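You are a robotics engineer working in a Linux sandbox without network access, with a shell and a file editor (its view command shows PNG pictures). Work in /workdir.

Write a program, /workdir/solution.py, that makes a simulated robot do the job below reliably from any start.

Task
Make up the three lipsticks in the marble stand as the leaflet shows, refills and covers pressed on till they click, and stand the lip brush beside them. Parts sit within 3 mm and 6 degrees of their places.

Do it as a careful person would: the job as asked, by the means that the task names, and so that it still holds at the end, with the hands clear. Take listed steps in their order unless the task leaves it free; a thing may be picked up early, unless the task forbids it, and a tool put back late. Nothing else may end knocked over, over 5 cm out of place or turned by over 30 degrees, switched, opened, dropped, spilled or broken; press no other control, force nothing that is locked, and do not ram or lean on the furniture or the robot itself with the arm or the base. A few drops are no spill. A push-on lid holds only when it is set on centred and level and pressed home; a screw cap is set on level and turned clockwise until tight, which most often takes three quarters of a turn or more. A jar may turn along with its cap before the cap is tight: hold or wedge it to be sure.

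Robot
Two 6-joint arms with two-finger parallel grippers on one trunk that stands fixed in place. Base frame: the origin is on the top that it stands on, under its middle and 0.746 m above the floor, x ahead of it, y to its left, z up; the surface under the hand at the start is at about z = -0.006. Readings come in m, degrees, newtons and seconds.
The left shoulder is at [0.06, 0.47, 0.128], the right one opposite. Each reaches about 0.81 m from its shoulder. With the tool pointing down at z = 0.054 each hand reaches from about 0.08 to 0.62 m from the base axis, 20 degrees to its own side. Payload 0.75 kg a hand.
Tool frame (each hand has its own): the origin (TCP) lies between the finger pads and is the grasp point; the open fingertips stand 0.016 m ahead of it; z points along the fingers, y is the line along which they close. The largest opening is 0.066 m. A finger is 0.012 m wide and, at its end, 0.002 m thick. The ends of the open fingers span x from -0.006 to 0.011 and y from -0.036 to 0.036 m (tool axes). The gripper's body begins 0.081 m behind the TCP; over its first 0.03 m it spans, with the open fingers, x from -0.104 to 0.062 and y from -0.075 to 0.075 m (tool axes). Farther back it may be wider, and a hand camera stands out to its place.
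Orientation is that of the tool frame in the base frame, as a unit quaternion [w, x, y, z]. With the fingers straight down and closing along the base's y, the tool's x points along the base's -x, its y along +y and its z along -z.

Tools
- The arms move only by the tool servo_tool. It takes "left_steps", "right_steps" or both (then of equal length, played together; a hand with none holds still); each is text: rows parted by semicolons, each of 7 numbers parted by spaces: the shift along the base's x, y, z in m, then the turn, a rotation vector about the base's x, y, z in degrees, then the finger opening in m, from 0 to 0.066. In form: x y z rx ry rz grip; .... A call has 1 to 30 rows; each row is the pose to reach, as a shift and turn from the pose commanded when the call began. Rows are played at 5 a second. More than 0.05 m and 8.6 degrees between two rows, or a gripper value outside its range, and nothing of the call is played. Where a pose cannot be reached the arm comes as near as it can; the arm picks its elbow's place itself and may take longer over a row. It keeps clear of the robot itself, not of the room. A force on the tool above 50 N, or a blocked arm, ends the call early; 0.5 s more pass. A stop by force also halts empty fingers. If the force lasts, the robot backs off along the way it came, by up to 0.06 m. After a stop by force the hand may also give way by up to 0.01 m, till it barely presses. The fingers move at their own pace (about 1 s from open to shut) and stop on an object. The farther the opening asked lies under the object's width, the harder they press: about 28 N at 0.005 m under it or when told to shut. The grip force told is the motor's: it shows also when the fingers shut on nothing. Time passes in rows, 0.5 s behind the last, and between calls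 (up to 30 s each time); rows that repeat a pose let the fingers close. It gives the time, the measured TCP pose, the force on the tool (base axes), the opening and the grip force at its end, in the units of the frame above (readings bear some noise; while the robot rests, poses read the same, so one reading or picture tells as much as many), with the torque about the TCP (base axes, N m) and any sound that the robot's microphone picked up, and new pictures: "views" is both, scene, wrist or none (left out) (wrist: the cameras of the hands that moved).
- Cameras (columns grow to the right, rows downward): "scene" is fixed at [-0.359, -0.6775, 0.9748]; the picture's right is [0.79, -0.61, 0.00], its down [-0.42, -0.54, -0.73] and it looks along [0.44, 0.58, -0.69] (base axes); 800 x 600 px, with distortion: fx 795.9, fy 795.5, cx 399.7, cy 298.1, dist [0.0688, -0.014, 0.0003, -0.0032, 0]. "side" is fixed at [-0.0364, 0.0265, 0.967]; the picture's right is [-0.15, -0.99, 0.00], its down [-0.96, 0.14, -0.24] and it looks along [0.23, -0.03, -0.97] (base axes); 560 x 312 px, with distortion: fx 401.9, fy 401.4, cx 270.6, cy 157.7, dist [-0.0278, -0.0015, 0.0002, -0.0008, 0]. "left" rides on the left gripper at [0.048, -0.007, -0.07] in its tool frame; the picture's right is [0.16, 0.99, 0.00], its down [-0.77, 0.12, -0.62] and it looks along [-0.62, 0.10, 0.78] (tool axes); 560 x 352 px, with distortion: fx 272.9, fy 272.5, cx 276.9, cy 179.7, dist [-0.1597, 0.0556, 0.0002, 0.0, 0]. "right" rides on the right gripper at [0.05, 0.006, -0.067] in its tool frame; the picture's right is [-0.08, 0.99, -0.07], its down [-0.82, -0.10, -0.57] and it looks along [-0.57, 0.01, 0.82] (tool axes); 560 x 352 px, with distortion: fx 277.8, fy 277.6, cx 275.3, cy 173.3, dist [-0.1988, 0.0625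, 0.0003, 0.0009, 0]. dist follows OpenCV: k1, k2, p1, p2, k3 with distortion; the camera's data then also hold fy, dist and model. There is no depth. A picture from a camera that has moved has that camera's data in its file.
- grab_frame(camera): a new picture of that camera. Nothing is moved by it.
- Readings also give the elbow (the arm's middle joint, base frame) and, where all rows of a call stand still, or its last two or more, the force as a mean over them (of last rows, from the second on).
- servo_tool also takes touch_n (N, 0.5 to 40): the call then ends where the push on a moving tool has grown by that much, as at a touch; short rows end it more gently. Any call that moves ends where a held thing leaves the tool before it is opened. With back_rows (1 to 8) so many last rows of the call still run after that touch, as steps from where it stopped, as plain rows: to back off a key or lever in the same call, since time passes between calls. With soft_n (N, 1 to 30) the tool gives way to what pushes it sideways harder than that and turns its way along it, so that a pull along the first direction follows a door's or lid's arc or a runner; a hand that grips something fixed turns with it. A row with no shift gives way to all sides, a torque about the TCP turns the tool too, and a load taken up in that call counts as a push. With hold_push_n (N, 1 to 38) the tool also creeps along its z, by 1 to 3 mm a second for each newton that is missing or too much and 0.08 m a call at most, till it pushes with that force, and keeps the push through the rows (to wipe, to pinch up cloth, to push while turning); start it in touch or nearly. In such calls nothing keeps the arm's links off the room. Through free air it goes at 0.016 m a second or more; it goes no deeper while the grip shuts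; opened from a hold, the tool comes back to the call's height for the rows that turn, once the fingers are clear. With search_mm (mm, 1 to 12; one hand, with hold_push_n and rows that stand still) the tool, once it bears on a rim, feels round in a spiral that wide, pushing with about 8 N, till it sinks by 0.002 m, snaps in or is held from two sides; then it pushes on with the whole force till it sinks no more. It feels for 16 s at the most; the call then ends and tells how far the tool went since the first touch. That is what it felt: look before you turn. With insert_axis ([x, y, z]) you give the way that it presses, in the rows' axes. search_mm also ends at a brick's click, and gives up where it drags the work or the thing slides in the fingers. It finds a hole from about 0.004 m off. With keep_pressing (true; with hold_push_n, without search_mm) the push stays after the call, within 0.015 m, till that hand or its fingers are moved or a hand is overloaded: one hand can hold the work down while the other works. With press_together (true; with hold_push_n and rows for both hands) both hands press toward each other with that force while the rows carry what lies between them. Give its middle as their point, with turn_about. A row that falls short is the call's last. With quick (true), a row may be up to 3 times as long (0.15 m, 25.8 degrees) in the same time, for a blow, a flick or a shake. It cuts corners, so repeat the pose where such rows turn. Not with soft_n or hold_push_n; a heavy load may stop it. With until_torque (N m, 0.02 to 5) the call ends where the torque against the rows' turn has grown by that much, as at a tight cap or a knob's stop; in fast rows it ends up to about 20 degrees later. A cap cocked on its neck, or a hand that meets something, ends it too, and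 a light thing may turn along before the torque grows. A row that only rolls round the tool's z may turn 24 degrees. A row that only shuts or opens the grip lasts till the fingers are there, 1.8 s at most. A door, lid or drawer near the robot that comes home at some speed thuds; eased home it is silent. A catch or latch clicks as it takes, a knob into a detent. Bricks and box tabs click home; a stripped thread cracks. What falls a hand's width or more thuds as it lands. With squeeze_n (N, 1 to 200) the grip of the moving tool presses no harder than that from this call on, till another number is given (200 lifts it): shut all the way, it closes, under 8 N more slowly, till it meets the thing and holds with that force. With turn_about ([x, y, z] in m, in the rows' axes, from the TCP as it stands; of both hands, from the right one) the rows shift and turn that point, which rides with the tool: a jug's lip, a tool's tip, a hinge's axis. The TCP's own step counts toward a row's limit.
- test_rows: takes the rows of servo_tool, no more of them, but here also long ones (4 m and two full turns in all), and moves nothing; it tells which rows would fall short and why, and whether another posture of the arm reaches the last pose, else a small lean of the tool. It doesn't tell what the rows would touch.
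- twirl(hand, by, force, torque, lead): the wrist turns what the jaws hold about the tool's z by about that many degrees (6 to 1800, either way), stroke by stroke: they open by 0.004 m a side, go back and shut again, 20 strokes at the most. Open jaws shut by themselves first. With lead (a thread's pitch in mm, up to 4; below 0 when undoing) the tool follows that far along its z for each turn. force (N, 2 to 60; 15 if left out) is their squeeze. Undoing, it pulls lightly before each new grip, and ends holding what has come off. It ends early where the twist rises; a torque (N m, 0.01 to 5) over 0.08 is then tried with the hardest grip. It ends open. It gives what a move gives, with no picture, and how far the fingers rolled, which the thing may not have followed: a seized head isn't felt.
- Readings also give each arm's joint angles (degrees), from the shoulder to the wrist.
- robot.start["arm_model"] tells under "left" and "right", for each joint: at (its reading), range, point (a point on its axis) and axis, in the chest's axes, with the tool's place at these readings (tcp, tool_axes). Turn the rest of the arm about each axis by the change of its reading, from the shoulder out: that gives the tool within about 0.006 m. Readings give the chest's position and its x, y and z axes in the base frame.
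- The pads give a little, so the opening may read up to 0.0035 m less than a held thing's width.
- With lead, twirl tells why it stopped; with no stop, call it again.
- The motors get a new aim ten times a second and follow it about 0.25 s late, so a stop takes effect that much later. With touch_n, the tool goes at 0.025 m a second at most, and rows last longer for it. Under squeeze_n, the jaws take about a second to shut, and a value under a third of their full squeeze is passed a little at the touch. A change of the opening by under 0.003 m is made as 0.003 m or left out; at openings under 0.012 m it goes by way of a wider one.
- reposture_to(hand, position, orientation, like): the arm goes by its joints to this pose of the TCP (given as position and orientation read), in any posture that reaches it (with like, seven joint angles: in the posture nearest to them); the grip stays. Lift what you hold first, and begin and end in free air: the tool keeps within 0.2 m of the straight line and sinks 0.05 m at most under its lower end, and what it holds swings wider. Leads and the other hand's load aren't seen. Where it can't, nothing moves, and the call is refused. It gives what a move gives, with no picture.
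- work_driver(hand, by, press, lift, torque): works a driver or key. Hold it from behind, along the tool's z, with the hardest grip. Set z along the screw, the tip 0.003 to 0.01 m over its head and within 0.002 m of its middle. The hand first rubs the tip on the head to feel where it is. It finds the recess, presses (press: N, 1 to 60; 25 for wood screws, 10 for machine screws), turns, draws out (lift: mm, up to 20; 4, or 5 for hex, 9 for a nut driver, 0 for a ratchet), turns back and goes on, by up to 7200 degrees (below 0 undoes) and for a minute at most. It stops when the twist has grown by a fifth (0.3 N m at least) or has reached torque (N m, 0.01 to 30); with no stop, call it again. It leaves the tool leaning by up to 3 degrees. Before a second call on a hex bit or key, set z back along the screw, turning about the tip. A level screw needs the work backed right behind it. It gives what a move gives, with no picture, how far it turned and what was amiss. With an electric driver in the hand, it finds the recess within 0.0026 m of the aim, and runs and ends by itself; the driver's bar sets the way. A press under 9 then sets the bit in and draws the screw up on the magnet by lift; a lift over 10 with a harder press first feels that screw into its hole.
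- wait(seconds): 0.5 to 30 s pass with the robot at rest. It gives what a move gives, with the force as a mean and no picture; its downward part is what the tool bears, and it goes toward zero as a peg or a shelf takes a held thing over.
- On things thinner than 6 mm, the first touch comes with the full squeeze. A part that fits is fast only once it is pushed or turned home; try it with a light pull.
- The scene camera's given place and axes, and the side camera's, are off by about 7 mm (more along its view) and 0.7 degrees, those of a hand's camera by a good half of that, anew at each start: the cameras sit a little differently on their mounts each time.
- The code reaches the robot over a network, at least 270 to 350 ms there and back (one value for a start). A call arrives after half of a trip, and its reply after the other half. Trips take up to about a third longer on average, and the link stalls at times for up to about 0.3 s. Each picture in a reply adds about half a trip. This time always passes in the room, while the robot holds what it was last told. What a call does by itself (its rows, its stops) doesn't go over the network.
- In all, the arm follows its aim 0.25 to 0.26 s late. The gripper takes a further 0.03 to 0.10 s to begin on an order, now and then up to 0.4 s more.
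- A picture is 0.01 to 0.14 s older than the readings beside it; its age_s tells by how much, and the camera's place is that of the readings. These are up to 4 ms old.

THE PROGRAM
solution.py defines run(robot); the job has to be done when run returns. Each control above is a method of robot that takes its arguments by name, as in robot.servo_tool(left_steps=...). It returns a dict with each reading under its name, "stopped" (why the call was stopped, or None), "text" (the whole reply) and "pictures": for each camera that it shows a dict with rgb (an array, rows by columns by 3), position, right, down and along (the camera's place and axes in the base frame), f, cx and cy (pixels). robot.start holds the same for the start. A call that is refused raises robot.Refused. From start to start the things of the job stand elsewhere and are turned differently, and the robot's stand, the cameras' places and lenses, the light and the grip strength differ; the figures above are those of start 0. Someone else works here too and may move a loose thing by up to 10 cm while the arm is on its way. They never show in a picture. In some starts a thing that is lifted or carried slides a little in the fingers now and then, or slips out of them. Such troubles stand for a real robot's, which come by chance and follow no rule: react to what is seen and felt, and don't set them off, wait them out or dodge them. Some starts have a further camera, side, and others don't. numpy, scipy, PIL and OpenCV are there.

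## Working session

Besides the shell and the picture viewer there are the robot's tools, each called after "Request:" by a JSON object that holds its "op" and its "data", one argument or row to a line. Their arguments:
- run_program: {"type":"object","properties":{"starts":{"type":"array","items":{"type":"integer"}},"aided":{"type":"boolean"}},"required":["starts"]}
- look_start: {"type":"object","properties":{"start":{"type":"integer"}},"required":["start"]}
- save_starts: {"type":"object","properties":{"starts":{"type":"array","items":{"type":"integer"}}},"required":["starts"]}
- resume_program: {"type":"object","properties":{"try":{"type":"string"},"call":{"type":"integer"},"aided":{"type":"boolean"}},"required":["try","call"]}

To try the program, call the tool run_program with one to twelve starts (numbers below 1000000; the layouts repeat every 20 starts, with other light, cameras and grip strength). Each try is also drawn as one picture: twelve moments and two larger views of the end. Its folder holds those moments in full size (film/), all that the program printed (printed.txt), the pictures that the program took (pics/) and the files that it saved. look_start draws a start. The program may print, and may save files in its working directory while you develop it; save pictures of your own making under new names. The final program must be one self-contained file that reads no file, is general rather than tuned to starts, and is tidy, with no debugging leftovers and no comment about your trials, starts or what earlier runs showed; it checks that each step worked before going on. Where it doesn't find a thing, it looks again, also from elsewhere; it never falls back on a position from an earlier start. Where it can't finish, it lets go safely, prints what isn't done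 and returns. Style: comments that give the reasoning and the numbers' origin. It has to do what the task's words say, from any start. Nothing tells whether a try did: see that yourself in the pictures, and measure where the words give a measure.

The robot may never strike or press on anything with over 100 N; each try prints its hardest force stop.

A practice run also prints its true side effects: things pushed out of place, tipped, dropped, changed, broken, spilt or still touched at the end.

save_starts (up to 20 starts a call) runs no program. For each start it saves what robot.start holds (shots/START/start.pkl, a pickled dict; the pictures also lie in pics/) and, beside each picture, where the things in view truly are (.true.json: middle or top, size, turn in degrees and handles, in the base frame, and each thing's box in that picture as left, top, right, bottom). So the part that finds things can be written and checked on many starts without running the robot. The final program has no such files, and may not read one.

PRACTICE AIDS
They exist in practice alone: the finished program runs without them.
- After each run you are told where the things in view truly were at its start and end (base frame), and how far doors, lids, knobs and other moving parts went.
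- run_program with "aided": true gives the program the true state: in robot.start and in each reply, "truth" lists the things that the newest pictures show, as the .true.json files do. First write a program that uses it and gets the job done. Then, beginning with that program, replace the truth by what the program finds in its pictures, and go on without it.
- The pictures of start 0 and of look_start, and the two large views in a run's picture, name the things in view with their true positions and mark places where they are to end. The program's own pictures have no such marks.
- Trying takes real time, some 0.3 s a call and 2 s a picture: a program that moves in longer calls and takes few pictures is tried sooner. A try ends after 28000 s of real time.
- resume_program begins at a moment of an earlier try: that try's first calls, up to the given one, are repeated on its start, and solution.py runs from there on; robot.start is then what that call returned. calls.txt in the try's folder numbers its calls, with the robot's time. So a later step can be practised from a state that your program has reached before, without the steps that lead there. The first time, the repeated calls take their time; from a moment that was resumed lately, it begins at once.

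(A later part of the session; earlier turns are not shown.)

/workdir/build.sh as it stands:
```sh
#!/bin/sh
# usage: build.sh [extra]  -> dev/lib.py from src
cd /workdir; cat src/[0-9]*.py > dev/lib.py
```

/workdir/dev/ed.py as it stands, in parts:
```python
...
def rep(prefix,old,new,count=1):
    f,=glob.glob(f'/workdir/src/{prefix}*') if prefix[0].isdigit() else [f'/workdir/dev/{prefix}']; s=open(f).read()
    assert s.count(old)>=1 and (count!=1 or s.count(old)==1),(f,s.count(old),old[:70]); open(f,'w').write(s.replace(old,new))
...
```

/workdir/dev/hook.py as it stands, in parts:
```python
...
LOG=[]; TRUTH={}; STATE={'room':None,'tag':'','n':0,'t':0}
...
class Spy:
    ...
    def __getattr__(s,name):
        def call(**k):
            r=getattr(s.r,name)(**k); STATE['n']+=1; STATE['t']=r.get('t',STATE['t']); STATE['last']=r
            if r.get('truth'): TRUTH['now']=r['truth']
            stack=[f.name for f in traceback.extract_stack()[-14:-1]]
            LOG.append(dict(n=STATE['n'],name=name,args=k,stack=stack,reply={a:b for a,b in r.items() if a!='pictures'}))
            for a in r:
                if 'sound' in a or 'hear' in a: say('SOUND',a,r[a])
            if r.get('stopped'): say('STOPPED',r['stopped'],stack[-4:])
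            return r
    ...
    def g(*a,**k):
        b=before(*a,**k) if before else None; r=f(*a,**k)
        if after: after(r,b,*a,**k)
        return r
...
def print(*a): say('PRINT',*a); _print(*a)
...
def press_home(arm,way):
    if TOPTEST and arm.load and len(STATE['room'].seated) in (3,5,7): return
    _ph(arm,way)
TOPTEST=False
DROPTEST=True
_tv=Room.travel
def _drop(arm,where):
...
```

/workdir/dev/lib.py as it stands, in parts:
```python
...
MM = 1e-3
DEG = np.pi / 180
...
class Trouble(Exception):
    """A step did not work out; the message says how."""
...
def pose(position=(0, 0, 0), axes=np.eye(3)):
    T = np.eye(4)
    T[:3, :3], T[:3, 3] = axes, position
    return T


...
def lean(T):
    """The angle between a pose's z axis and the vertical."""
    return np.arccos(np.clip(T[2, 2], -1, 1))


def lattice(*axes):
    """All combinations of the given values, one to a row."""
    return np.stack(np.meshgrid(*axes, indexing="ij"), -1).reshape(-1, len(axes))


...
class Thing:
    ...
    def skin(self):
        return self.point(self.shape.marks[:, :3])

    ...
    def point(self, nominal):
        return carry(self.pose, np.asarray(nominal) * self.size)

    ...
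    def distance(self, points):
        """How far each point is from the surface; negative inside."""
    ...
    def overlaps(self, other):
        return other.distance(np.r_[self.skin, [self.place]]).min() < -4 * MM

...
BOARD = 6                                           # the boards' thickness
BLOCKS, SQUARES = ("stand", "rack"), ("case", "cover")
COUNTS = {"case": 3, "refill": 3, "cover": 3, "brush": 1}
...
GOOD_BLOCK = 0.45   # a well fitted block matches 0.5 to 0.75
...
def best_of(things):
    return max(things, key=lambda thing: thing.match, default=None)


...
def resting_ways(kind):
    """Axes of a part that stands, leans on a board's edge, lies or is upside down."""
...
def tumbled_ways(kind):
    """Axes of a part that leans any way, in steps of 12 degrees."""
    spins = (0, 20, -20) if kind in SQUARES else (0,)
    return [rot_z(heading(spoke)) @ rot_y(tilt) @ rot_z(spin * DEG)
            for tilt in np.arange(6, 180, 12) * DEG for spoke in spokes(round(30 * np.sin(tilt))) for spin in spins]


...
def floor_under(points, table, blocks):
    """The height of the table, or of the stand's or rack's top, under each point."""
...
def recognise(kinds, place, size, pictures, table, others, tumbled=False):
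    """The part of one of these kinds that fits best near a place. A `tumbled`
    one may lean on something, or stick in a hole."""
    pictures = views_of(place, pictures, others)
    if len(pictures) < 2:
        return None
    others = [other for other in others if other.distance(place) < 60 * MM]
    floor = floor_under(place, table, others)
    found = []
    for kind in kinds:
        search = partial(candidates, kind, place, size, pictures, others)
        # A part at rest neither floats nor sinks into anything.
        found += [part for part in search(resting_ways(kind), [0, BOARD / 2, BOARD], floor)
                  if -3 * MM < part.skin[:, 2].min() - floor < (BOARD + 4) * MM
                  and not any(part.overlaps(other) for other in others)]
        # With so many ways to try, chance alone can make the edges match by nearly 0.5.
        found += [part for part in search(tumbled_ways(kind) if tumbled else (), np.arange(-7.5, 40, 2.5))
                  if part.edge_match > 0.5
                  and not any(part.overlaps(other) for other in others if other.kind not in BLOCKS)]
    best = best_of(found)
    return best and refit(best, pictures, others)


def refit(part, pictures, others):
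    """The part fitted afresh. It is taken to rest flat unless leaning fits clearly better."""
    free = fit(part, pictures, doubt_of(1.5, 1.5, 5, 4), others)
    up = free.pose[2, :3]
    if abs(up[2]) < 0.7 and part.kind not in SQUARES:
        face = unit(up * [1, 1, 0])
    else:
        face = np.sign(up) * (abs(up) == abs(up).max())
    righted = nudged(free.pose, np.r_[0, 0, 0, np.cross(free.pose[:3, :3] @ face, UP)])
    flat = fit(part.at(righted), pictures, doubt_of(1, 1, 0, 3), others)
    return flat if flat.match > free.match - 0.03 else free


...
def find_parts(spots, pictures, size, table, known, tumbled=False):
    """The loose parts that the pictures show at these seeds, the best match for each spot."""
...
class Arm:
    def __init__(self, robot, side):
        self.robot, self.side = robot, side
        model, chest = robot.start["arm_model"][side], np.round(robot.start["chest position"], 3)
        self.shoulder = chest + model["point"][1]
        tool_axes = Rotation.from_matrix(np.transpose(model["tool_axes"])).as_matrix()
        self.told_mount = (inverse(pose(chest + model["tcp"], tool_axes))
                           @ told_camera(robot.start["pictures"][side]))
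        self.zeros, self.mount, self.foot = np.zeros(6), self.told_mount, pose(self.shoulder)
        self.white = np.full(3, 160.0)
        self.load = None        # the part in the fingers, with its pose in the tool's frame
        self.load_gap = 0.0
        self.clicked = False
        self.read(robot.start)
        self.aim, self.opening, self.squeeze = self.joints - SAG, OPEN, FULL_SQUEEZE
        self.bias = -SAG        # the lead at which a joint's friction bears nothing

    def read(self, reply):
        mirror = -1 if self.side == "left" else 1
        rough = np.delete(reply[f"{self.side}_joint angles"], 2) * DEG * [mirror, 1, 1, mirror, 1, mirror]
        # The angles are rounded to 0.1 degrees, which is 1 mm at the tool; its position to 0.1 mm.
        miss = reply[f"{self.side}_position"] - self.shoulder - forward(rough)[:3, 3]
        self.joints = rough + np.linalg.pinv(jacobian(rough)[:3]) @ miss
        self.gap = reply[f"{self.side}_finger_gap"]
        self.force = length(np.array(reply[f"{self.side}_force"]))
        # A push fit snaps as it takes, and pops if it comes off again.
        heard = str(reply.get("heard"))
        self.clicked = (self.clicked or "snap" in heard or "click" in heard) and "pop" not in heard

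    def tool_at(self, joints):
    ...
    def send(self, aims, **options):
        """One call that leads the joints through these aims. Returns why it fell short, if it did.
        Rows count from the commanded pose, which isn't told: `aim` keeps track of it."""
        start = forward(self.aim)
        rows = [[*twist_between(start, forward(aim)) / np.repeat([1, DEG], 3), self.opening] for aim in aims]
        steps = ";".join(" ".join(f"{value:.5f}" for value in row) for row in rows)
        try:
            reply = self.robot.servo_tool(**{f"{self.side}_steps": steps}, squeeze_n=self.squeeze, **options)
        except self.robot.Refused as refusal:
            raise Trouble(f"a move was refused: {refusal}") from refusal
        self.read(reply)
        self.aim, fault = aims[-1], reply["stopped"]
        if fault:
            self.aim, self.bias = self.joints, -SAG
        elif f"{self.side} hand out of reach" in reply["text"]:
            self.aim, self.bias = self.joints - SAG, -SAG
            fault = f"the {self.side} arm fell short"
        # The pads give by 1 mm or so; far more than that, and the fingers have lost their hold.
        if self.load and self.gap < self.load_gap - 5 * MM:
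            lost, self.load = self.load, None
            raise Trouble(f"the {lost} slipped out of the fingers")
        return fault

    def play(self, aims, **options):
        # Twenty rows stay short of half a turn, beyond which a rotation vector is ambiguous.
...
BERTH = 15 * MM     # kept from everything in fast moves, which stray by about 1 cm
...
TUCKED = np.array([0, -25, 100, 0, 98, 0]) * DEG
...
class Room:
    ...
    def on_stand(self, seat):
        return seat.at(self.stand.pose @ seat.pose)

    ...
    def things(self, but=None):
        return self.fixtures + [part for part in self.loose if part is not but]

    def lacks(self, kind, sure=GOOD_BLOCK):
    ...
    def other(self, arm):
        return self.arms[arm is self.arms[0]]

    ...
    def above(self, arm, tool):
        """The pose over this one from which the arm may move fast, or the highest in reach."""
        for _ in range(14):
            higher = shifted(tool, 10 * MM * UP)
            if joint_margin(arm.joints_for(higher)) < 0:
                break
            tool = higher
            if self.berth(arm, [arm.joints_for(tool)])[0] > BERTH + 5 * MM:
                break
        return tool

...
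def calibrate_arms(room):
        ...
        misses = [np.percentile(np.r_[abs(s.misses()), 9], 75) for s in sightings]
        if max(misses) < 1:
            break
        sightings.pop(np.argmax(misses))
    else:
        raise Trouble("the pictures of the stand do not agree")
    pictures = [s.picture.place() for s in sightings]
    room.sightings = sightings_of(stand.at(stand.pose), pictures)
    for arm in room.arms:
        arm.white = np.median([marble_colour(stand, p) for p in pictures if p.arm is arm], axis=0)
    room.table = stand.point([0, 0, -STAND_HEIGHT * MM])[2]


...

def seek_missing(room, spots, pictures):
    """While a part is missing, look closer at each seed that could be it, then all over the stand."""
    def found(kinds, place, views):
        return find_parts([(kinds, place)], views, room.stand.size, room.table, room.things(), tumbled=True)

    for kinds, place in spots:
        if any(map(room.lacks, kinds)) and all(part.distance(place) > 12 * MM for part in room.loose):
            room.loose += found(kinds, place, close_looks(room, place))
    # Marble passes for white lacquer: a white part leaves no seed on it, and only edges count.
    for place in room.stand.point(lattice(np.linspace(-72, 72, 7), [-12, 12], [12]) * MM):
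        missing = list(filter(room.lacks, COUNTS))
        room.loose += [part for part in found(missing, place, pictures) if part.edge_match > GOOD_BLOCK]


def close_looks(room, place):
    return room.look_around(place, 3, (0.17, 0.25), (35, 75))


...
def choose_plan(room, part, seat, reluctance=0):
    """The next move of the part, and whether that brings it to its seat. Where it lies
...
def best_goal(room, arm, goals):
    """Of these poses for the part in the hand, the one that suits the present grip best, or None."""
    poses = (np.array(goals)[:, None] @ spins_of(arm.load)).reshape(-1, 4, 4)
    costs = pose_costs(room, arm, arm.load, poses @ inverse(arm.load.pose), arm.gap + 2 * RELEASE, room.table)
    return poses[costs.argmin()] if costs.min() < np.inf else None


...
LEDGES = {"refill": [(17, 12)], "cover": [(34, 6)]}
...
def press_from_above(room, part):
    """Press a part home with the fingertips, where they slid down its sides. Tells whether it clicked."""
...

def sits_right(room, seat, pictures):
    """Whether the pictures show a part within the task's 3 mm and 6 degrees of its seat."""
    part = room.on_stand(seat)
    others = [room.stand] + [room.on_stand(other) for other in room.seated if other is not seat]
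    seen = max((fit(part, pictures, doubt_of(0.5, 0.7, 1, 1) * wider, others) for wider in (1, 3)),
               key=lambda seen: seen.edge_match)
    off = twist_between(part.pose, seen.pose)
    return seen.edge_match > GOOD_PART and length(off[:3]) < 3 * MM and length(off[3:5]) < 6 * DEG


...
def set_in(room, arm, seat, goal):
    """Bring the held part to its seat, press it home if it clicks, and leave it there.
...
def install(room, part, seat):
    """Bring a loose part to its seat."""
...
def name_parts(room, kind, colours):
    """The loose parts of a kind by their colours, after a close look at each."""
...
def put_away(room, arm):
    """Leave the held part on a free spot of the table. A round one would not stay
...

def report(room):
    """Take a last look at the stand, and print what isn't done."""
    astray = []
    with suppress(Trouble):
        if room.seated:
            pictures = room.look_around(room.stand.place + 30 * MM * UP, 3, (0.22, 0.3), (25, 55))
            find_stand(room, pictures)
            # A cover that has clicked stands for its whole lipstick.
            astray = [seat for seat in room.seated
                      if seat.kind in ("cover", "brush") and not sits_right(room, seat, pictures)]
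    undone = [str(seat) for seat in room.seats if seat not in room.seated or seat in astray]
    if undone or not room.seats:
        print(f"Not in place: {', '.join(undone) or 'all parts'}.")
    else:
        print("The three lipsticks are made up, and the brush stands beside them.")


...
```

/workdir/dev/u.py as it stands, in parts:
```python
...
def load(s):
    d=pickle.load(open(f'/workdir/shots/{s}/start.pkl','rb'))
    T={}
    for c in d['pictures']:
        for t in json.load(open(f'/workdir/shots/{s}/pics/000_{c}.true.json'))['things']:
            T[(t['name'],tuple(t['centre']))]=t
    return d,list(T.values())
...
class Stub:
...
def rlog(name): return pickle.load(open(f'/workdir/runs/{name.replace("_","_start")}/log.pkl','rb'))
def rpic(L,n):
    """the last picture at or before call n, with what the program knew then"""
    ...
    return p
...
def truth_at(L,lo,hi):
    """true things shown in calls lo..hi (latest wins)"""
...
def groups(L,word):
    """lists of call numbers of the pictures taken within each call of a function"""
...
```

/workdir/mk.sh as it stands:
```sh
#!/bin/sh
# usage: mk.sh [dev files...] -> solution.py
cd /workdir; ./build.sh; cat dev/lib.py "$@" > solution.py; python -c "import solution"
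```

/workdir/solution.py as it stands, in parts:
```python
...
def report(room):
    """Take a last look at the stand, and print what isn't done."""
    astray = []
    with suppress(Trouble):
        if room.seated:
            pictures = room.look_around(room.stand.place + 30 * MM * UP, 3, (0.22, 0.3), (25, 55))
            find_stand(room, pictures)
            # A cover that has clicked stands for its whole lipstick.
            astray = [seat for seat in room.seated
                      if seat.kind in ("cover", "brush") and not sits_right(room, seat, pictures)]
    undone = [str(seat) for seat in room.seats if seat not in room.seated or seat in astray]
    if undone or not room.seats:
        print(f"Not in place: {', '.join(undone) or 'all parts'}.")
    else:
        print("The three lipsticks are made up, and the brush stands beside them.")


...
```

```bash
cd /workdir && cat src/10_geometry.py | head -40; cat src/35_measures.py; sed -n '/^class Thing/,$p' src/30_shapes.py; cat dev/t41.py dev/ed.py
```

```text
import itertools
from collections import Counter
from contextlib import suppress
from dataclasses import dataclass
from functools import partial

import cv2
import numpy as np
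from scipy.ndimage import gaussian_filter, gaussian_filter1d, maximum_filter, maximum_filter1d
from scipy.optimize import least_squares
from scipy.spatial.distance import cdist
from scipy.spatial.transform import Rotation

MM = 1e-3
DEG = np.pi / 180
UP = np.array([0.0, 0.0, 1.0])


class Trouble(Exception):
    """A step did not work out; the message says how."""


# ---------------------------------------------------------------------------
# Poses (4 x 4 matrices)
# ---------------------------------------------------------------------------

def turn(vector):
    return cv2.Rodrigues(np.array(vector, float))[0]


def rot_x(angle):
    return turn([angle, 0, 0])


def rot_y(angle):
    return turn([0, angle, 0])


def rot_z(angle):
    return turn([0, 0, angle])


# ---------------------------------------------------------------------------
# The set's design, in mm, measured in calibrated close-ups. All of it grows by
# one factor, which the stand tells. A part's origin is its middle and its z
# points up once it is in its place; a block's origin is the middle of its top.
# ---------------------------------------------------------------------------

STAND_HALF, STAND_HEIGHT = (85, 35), 30
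POCKETS, BRUSH_HOLE = (-60, -18, 24), 62.5          # along the stand
RACK_HALF, RACK_HEIGHT = (88, 24), 20
RACK_HOLES, RACK_DEPTH = (-66, -22, 22, 66), 16
BOARD = 6                                           # the boards' thickness
BLOCKS, SQUARES = ("stand", "rack"), ("case", "cover")
COUNTS = {"case": 3, "refill": 3, "cover": 3, "brush": 1}
HALF_LENGTH = {"case": 19.5, "refill": 27.5, "cover": 26, "brush": 53.5}
# A seated part's middle above the stand's top, and how far it has gone past the rim that takes it.
SEAT_HEIGHT = {"case": 3.5, "refill": 33.3, "cover": 40, "brush": 31.5}
SEAT_DEPTH = {"case": 16, "refill": 17.2, "cover": 9, "brush": 22}


def stand_shape():
    shape = Shape(5).block(*STAND_HALF, -STAND_HEIGHT, 0).square(*STAND_HALF, 0, 1)
    for x in POCKETS:
        shape.square(13.2, 13.2, 0, 1, x=x, drawn=True)
    return shape.circle(5.6, 0, 1, x=BRUSH_HOLE, drawn=True)


def rack_shape():
    shape = Shape(5).block(*RACK_HALF, -RACK_HEIGHT, 0).square(*RACK_HALF, 0, 1)
    for x in RACK_HOLES:
        shape.circle(6.5, 0, 1, x=x, drawn=True)
    return shape


# The leaflet is an A3 sheet that leans back. Measured from its middle: the three
# covers in its view from above, and the three refills in its third step.
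LEAFLET_HALF, LEAFLET_SLOPE = (210, 150), 62 * DEG
DRAWN_COVERS = ((75.5, -84), (109.5, -84), (143.5, -84))
DRAWN_REFILLS = ((21.5, 71), (41, 67.5), (60, 64))


def leaflet_shape():
    # The space behind it, with its prop, counts as solid.
    shape = Shape(8).solid(*LEAFLET_HALF, -250, 0).square(*LEAFLET_HALF, 0, 1, drawn=True)
    for x, y in DRAWN_COVERS:
        shape.square(11, 11, 0, 1, x, y, drawn=True)
    return shape.square(69, 29, 0, 1, 124, -84, drawn=True)


SHAPES = {
    "leaflet": leaflet_shape(),
    "stand": stand_shape(),
    "rack": rack_shape(),
    # The room behind the leaflet's top edge is unknown, so it counts as a wall.
    "wall": Shape(20).solid(600, 100, 0, 700),
    # The camera pole at the robot's middle, the space that it leans back through, and an arm's foot.
    "pole": Shape(20).rod(55, 55, 0, 75).solid(30, 30, 75, 600, is_round=True),
    "mast": Shape(20).solid(120, 80, 0, 700),
    "foot": Shape(20).block(115, 110, 0, 150).square(115, 110, 0, -1),
    # A lacquered body under a gold collar with a round bore.
    "case": (Shape(2.5).block(11.8, 11.8, -19.5, 10.7, LACQUER).end(11.8, -19.5, -1, LACQUER)
             .square(11.8, 11.8, -19.5, -1).square(11.8, 11.8, 10.7, 1)
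             .block(9, 9, 10.7, 19.5, GOLD).square(9, 9, 10.7, 0).square(9, 9, 19.5, 1)
             .circle(7.3, 19.5, 1, drawn=True)),
    # A lacquered cap with a gold band round its mouth.
    "cover": (Shape(2.5).block(12, 12, -23, 26, LACQUER).end(12, 26, 1, LACQUER).square(12, 12, 26, 1)
              .block(12, 12, -26, -23, GOLD).square(12, 12, -23, 0).square(12, 12, -26, -1)
              .square(10, 10, -26, -1, drawn=True).end(10, -26, -1, BLACK)),
    # A gold stem, a sleeve in the wax's shade, a gold ring and the wax.
    "refill": (Shape(2).rod(5.8, 5.8, -27.5, -10.3, GOLD).circle(5.8, -27.5, -1)
               .rod(7.4, 7.4, -10.3, 7.5, WAX).circle(7.4, -10.3, -1)
               .solid(7.4, 7.4, 7.5, 9.4, is_round=True).circle(7.4, 7.5, 0).circle(7.4, 9.4, 1)
               .circle(5.9, 9.4, 0).rod(5.9, 5.9, 9.4, 21, WAX)
               .solid(4.5, 4.5, 21, 26, is_round=True).end(4, 26, 1, WAX)),
    # A black handle that thins toward both ends, a gold ferrule and the bristles.
    "brush": (Shape(2.5).rod(4, 4, -53.5, -33, BLACK).circle(4, -53.5, -1).rod(4, 5.8, -33, -19, BLACK)
              .rod(5.8, 5.8, -19, 15, BLACK).rod(5.8, 4, 15, 23, BLACK).circle(4, 23, 0)
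              .rod(3.9, 2.8, 23, 42, GOLD).circle(2.8, 42, 0).rod(2.8, 1.8, 42, 53.5)),
}

# A finger's cross-sections, as the other hand's camera shows them (tool axes, mm):
# z, x from and to, y from and to (beyond half the opening).
FINGER_SECTIONS = np.array([[15.5, -1, 9, 0, 1.5], [-33, -20, 22, 3.5, 23], [-52, -27, 27, 5, 26],
                            [-80, -24, 24, 6, 26]])
FINGER = np.concatenate([lattice(s[1:3], s[3:5], s[:1]) for s in FINGER_SECTIONS]) * MM
PINCH = np.array([4, 0, 13]) * MM   # the fingers toe in, so they hold at their very tips


def finger_balls():
    """A finger's surface as balls (x, y, z, radius) that swell toward its root."""
    balls = []
    for z in (15.5, 11, 6, 0, -7, -15, -24, -33, -43, -52, -66, -80):
        x0, x1, y0, y1 = (np.interp(-z, -FINGER_SECTIONS[:, 0], c) for c in FINGER_SECTIONS.T[1:])
        balls.append(lattice(np.linspace(x0, x1, 3 if z > -10 else 5), [y0, y1], [z], [(15.5 - z) / 25]))
    return np.concatenate(balls) * MM


FINGER_BALLS = finger_balls()
# The fingers' rail, the housing that stands out opposite the camera, and the wrist.
BODY_BALLS = np.r_[lattice([-11, 7], np.linspace(-62, 62, 6), [-95], [24]),
                   lattice([-92, -52], [-10, 10], [-107, -128], [22]),
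                   lattice([0], [0], [-130, -165, -200], [45])] * MM
class Thing:
    """A shape at a pose. `size` is this set's factor on the nominal measures."""

    def __init__(self, kind, T, size=1.0, colour=None):
        self.kind, self.pose, self.size, self.colour = kind, T, size, colour
        self.shape = SHAPES[kind]
        # How well its last fit matched the pictures: by the edges alone, and with the paints.
        self.edge_match = self.match = 0.0
        self.shade = np.ones(3)

    def __str__(self):
        return f"{self.colour} {self.kind}" if self.colour else self.kind

    @property
    def place(self):
        return self.pose[:3, 3]

    @property
    def skin(self):
        return self.point(self.shape.marks[:, :3])

    def at(self, T):
        return Thing(self.kind, T, self.size, self.colour)

    def point(self, nominal):
        return carry(self.pose, np.asarray(nominal) * self.size)

    def nominal(self, points):
        return (points - self.place) @ self.pose[:3, :3] / self.size

    def distance(self, points):
        """How far each point is from the surface; negative inside."""
        local = self.nominal(points)
        nearest = np.inf
        for middle, half, is_round in self.shape.solids:
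            beyond = abs(local - middle) - half
            if is_round:
                beyond = np.stack([length(local[..., :2]) - half[0], beyond[..., 2]], -1)
            nearest = np.minimum(
                nearest, length(np.maximum(beyond, 0)) + np.minimum(beyond.max(-1), 0))
        return nearest * self.size

    def overlaps(self, other):
        return other.distance(np.r_[self.skin, [self.place]]).min() < -4 * MM

    def hides(self, eye, points, swell=-0.4 * MM):
        """Which points it hides from the eye. It is shrunk a little so that it
        does not hide its own marks."""
        start = self.nominal(eye)
        rays = self.nominal(points) - start + 1e-12
        hidden = np.zeros(len(points), bool)
        for middle, half, is_round in self.shape.solids:
            a, b = (middle - half - swell - start) / rays, (middle + half + swell - start) / rays
            enter = np.maximum(np.minimum(a, b).max(1), 0)
            leave = np.minimum(np.maximum(a, b).min(1), 1)
            hit = enter < leave
            if is_round:
                closest = np.clip(-(rays[:, :2] @ start[:2]) / length(rays[:, :2]) ** 2, enter, leave)
                hit &= length(start[:2] + rays[:, :2] * closest[:, None]) < half[0] + swell
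            hidden |= hit
        return hidden

    def marks_seen_from(self, eye, others=()):
        """Nominal places, directions in the room and sorts of the marks in sight."""
        marks = self.shape.marks
        sight, sorts = unit(self.nominal(eye) - marks[:, :3]), marks[:, 12]
        a, b = (sight * marks[:, 6:9]).sum(1), (sight * marks[:, 9:12]).sum(1)
        # Paint seen at a grazing angle is blurred into what lies beside it.
        marks = marks[np.select([sorts == ROUND, sorts == SHARP],
                                [a * b < 0, np.maximum(a, b) > 0], a > 0.3)]
        for thing in (self, *others):
            marks = marks[~thing.hides(eye, self.point(marks[:, :3]))]
        return marks[:, :3], marks[:, 3:6] @ self.pose[:3, :3].T, marks[:, 12].astype(int)
from u import *
import lib,time
from lib import *
from multiprocessing import Pool
def one(run):
    L=rlog(run); g=groups(L,'survey')[1][:16]
    P=[rpic(L,n) for n in g]; p=P[-1]
    room=Room(Stub(L[0]['start'])); room.table=p.d['table']; room.unknown_height=.06
    get=lambda k:next((t for t in p.things if t.kind==k),None)
    room.stand,room.rack,room.leaflet=map(get,('stand','rack','leaflet')); room.loose=[t for t in p.things if t.kind in COUNTS]
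    for t in room.loose: t.match=.7
    for a in room.arms: a.joints=TUCKED.copy()
    n=len(room.loose); t0=time.time(); seek_missing(room,[],P); o=run+' %.0fs'%(time.time()-t0)
    for r in room.loose[n:]:
        pl,direct=choose_plan(room,r,room.stand.pose@pose([-.018,0,.0035]))
        o+=' %s %.2f e%.2f %s l%d'%(r,r.match,r.edge_match,(room.stand.nominal(r.place)/MM).round(),lean(r.pose)/DEG)+' %s %s c%.1f'%(direct,pl.arm.side,pl.cost)
    room.loose=[t for t in room.loose if room.stand.distance(t.place)<.02]; n=len(room.loose); room.lacks=lambda k:k in SQUARES; seek_missing(room,[],P)
    return o+' false: %s'%[(str(t),t.match,t.edge_match,room.stand.nominal(t.place)) for t in room.loose[n:]]
with Pool(2) as p: print(*p.map(one,('017_25','017_28')),sep='\n')
import glob
def rep(prefix,old,new,count=1):
    f,=glob.glob(f'/workdir/src/{prefix}*') if prefix[0].isdigit() else [f'/workdir/dev/{prefix}']; s=open(f).read()
    assert s.count(old)>=1 and (count!=1 or s.count(old)==1),(f,s.count(old),old[:70]); open(f,'w').write(s.replace(old,new))
def block(prefix,start,end,new):
    """replace from the text `start` up to (not including) `end`; end None = to the file's end"""
    f,=glob.glob(f'/workdir/src/{prefix}*') if prefix[0].isdigit() else [f'/workdir/dev/{prefix}']; s=open(f).read()
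    assert s.count(start)==1,(f,s.count(start),start); a=s.index(start); b=len(s) if end is None else s.index(end,a+1); open(f,'w').write(s[:a]+new+s[b:])
```

```bash
cd /workdir/dev; export OMP_NUM_THREADS=1 OPENBLAS_NUM_THREADS=1; python - <<'E'
from ed import *
block('52','''    floor = floor_under(place, table, others)
    found = []''','def refit(','''    floor = floor_under(place, table, others)

    def rests(part):
        # It neither floats nor sinks into anything.
        return -3 * MM < part.bottom - floor < (BOARD + 4) * MM and not any(map(part.overlaps, others))

    def lodges(part):
        # With so many ways to try, chance alone can make the edges match by nearly 0.5.
        return (part.edge_match > 0.5 and part.bottom > table - 3 * MM
                and part.place[2] > floor_under(part.place, table, others)
                and not any(part.overlaps(other) for other in others if other.kind not in BLOCKS))

    found = []
    for kind in kinds:
        search = partial(candidates, kind, place, size, pictures, others)
        found += filter(rests, search(resting_ways(kind), [0, BOARD / 2, BOARD], floor))
        if tumbled:
            found += filter(lodges, search(tumbled_ways(kind), np.arange(-7.5, 40, 2.5)))
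    if not found:
        return None
    best = refit(best_of(found), pictures, others)
    return best if not tumbled or rests(best) or lodges(best) else None


''')
rep('30','''    def at(self, T):''','''    @property
    def bottom(self):
        return self.skin[:, 2].min()

    @property
    def top(self):
        return self.skin[:, 2].max()

    def at(self, T):''')
import glob,re
for f in glob.glob('/workdir/src/*.py'):
    s=open(f).read()
    t=re.sub(r'(?<!self)\.skin\[:, 2\]\.min\(\)','.bottom',s); t=re.sub(r'(?<!self)\.skin\[:, 2\]\.max\(\)','.top',t)
    if t!=s: open(f,'w').write(t)
block('70','def seek_missing','def close_looks','''def seek_missing(room, spots, pictures):
    """While a part is missing, look closer at each seed that could be it, then all over the blocks."""
    def found(kinds, place, views):
        return find_parts([(kinds, place)], views, room.stand.size, room.table, room.things(), tumbled=True)

    for kinds, place in spots:
        if any(map(room.lacks, kinds)) and all(part.distance(place) > 12 * MM for part in room.loose):
            room.loose += found(kinds, place, close_looks(room, place))
    # Marble passes for white lacquer and a hole for black, so a part that has
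    # dropped on a block may leave no seed there. Only its edges count.
    for block in filter(None, (room.stand, room.rack) if room.tries else ()):
        for place in block.point(lattice(np.linspace(-84, 84, 8), [0, -24, 24], [12]) * MM):
            missing = list(filter(room.lacks, COUNTS))
            room.loose += [part for part in found(missing, place, pictures) if part.edge_match > GOOD_BLOCK]


''')
E
cd ..; ./build.sh; cd dev; cat > t44.py <<'E'
from u import *
import lib,time,sys
from lib import *
from multiprocessing import Pool
def one(a):
    run,k=a.split(':'); L=rlog(run); G=groups(L,'survey'); g=G[int(k)][:16]
    P=[rpic(L,n) for n in g]; p=rpic(L,G[int(k)][-1]); q=rpic(L,[d['n'] for d in L if 'pic' in d and d['n']>p.n][0])
    room=Room(Stub(L[0]['start'])); room.table=q.d['table']; room.unknown_height=.06
    get=lambda k:next((t for t in q.things if t.kind==k),None)
    room.stand,room.rack,room.leaflet=map(get,('stand','rack','leaflet')); room.loose=[t for t in q.things if t.kind in COUNTS and t.kind!='brush']
    for t in room.loose: t.match=.7
    for a in room.arms: a.joints=TUCKED.copy()
    room.tries[1]=1
    T=[t for t in truth_at(L,g[0],g[-1]) if t['name'].endswith('brush')]
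    n=len(room.loose); t0=time.time(); seek_missing(room,[],P); o=run+' %d %.0fs true %s'%(g[0],time.time()-t0,[(t['centre'],t['yaw'],t['tilt']) for t in T])
    for r in room.loose[n:]:
        o+=' %s %.2f e%.2f %s l%d'%(r,r.match,r.edge_match,(r.place/MM).round(),lean(r.pose)/DEG)
        try: pl,direct=choose_plan(room,r,room.stand.pose@pose([.06,0,.031])); o+=' %s %s c%.1f'%(direct,pl.arm.side,pl.cost)
        except Trouble as e: o+=str(e)
    return o
with Pool(2) as p: print(*p.map(one,sys.argv[1:]),sep='\n')
E
python t44.py 018_35:-1 018_35:-6 018_20:-1 018_20:-3
```

```text
018_35 2483 124s true [([0.352, -0.041, 0.021], -12.0, 90)] brush 0.61 e0.63 [352. -20.  19.] l71 True right c5.9
018_35 2228 95s true [([0.352, -0.041, 0.021], -12.0, 90)] brush 0.78 e0.77 [348. -41.  20.] l89 True right c7.9
018_20 1200 127s true [([0.316, -0.089, 0.02], -30.0, 90)] brush 0.73 e0.74 [316. -85.  20.] l89 True right c8.0
018_20 1085 117s true [([0.316, -0.089, 0.02], -30.0, 90)] brush 0.53 e0.50 [317. -79.  22.] l90 True right c6.1
```

```bash
cd /workdir/dev; export OMP_NUM_THREADS=1 OPENBLAS_NUM_THREADS=1; python - <<'E'
from ed import *
rep('60','''        self.clicked = False
        self.read(robot.start)''','''        self.clicked = self.popped = False
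        self.read(robot.start)''')
rep('60','''        self.clicked = (self.clicked or "snap" in heard or "click" in heard) and "pop" not in heard
''','''        self.clicked |= "snap" in heard or "click" in heard
        self.popped |= "pop" in heard
''')
rep('60','''            raise Trouble(f"the {lost} slipped out of the fingers")
''','''            raise Trouble(f"the {lost} slipped out of the fingers")
        if "pop" in str(reply.get("heard")):
            raise Trouble("a part has popped loose")
''')
rep('65','''        return self.fixtures + [part for part in self.loose if part is not but]
''','''        return [thing for thing in self.fixtures + self.loose
                if but is None or not np.array_equal(thing.pose, but.pose)]
''')
rep('65','''[0] > BERTH + 5 * MM:''','''[0] > 2 * BERTH:''')
rep('85','''def sits_right(''','''def press_again(room):
    """After a pop, press on the top part of each lipstick until one clicks again."""
    tops = {seat.place[0]: seat for seat in room.seated if seat.kind in LEDGES}
    for seat in reversed(tops.values()):
        if press_from_above(room, room.on_stand(seat)):
            break
    for arm in room.arms:
        arm.popped = False


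def sits_right(''')
block('90','''    for arm in room.arms:
        if arm.load:
            seat, =''','def report','''    popped = any(arm.popped for arm in room.arms)
    for arm in room.arms:
        if arm.load:
            seat, = (seat for seat in room.next_seats if seat.colour == arm.load.colour)
            goal = best_goal(room, arm, [room.on_stand(seat).pose])
            # A part that keeps failing gets a fresh grip.
            if goal is None or popped or attempt % 3 == 0:
                put_away(room, arm)
            else:
                set_in(room, arm, seat, goal)
    if popped:
        press_again(room)
    while room.next_seats:
        # The order changes, in case one part is in another's way. One that lies on the stand is.
        seats = np.roll(room.next_seats, attempt)
        parts = name_parts(room, seats[0].kind, [seat.colour for seat in seats])
        for seat in sorted(seats, key=lambda seat: -floor_under(parts[seat.colour].place, 0, [room.stand])):
            install(room, parts[seat.colour], seat)


''')
E
grep -n "things(but" ../src/*.py
```

```text
../src/70_survey.py:174:    others = room.things(but=part)
../src/75_plan.py:45:        things = room.things(but=part) + room.bounds
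../src/80_handling.py:16:    seen = fit(part, pictures, doubt_of(1.5, 0.5, 0, 3), room.things(but=part))
../src/80_handling.py:26:    gaps = clearance(balls[balls[:, 3] == 0] + shifts[:, None], room.things(but=part), 3 * MM)
../src/80_handling.py:93:    roomy = clearance(arm.balls(arm.joints, wide), room.things(but=part)) > 2 * MM
```

```bash
cd /workdir/dev; export OMP_NUM_THREADS=1 OPENBLAS_NUM_THREADS=1; python - <<'E'
from ed import *
rep('90','''        for seat in sorted(seats, key=lambda seat: -floor_under(parts[seat.colour].place, 0, [room.stand])):
            install(room, parts[seat.colour], seat)
''','''        floors = {seat: floor_under(parts[seat.colour].place, room.table, [room.stand]) for seat in seats}
        for seat in sorted(seats, key=floors.get, reverse=True):
            install(room, parts[seat.colour], seat)
''')
rep('90','''    popped = any(arm.popped for arm in room.arms)
''','')
rep('90','goal is None or popped or','goal is None or room.popped or')
rep('90','''    if popped:
''','''    if room.popped:
''')
rep('90','''        print(f"Not in place: {', '.join(undone) or 'all parts'}.")
''','''        print(f"Not in place: {', '.join(undone) or 'all parts'}.")
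    elif room.popped:
        print("All parts are in place, but one has popped loose and is not pressed home.")
''')
rep('65','''    @property
    def fixtures(self):''','''    @property
    def popped(self):
        return any(arm.popped for arm in self.arms)

    @property
    def fixtures(self):''')
rep('hook.py','''    if TOPTEST and arm.load and len(STATE['room'].seated) in (3,5,7): return
''','''    if TOPTEST and arm.load and len(STATE['room'].seated) in (3,5,7): return
    if POPTEST and arm.load and not arm.clicked and len(STATE['room'].seated)==STATE.setdefault('popat',3+int(1e4*arm.robot.start['left_position'][0])%6): arm.clicked=STATE['inject']=True; return
''')
rep('hook.py','''TOPTEST=False
''','''TOPTEST=False
POPTEST=True
''')
rep('hook.py','''            LOG.append(dict(n=STATE['n'],name=name''','''            if STATE.get('inject') and name=='servo_tool' and 'travel' in stack: r=dict(r,heard='pop'); STATE['inject']=False
            LOG.append(dict(n=STATE['n'],name=name''')
E
cd ..; ./mk.sh dev/hook.py; grep -n "TEST=" solution.py
```

```text
2320:TOPTEST=False
2321:POPTEST=True
2322:DROPTEST=True
```

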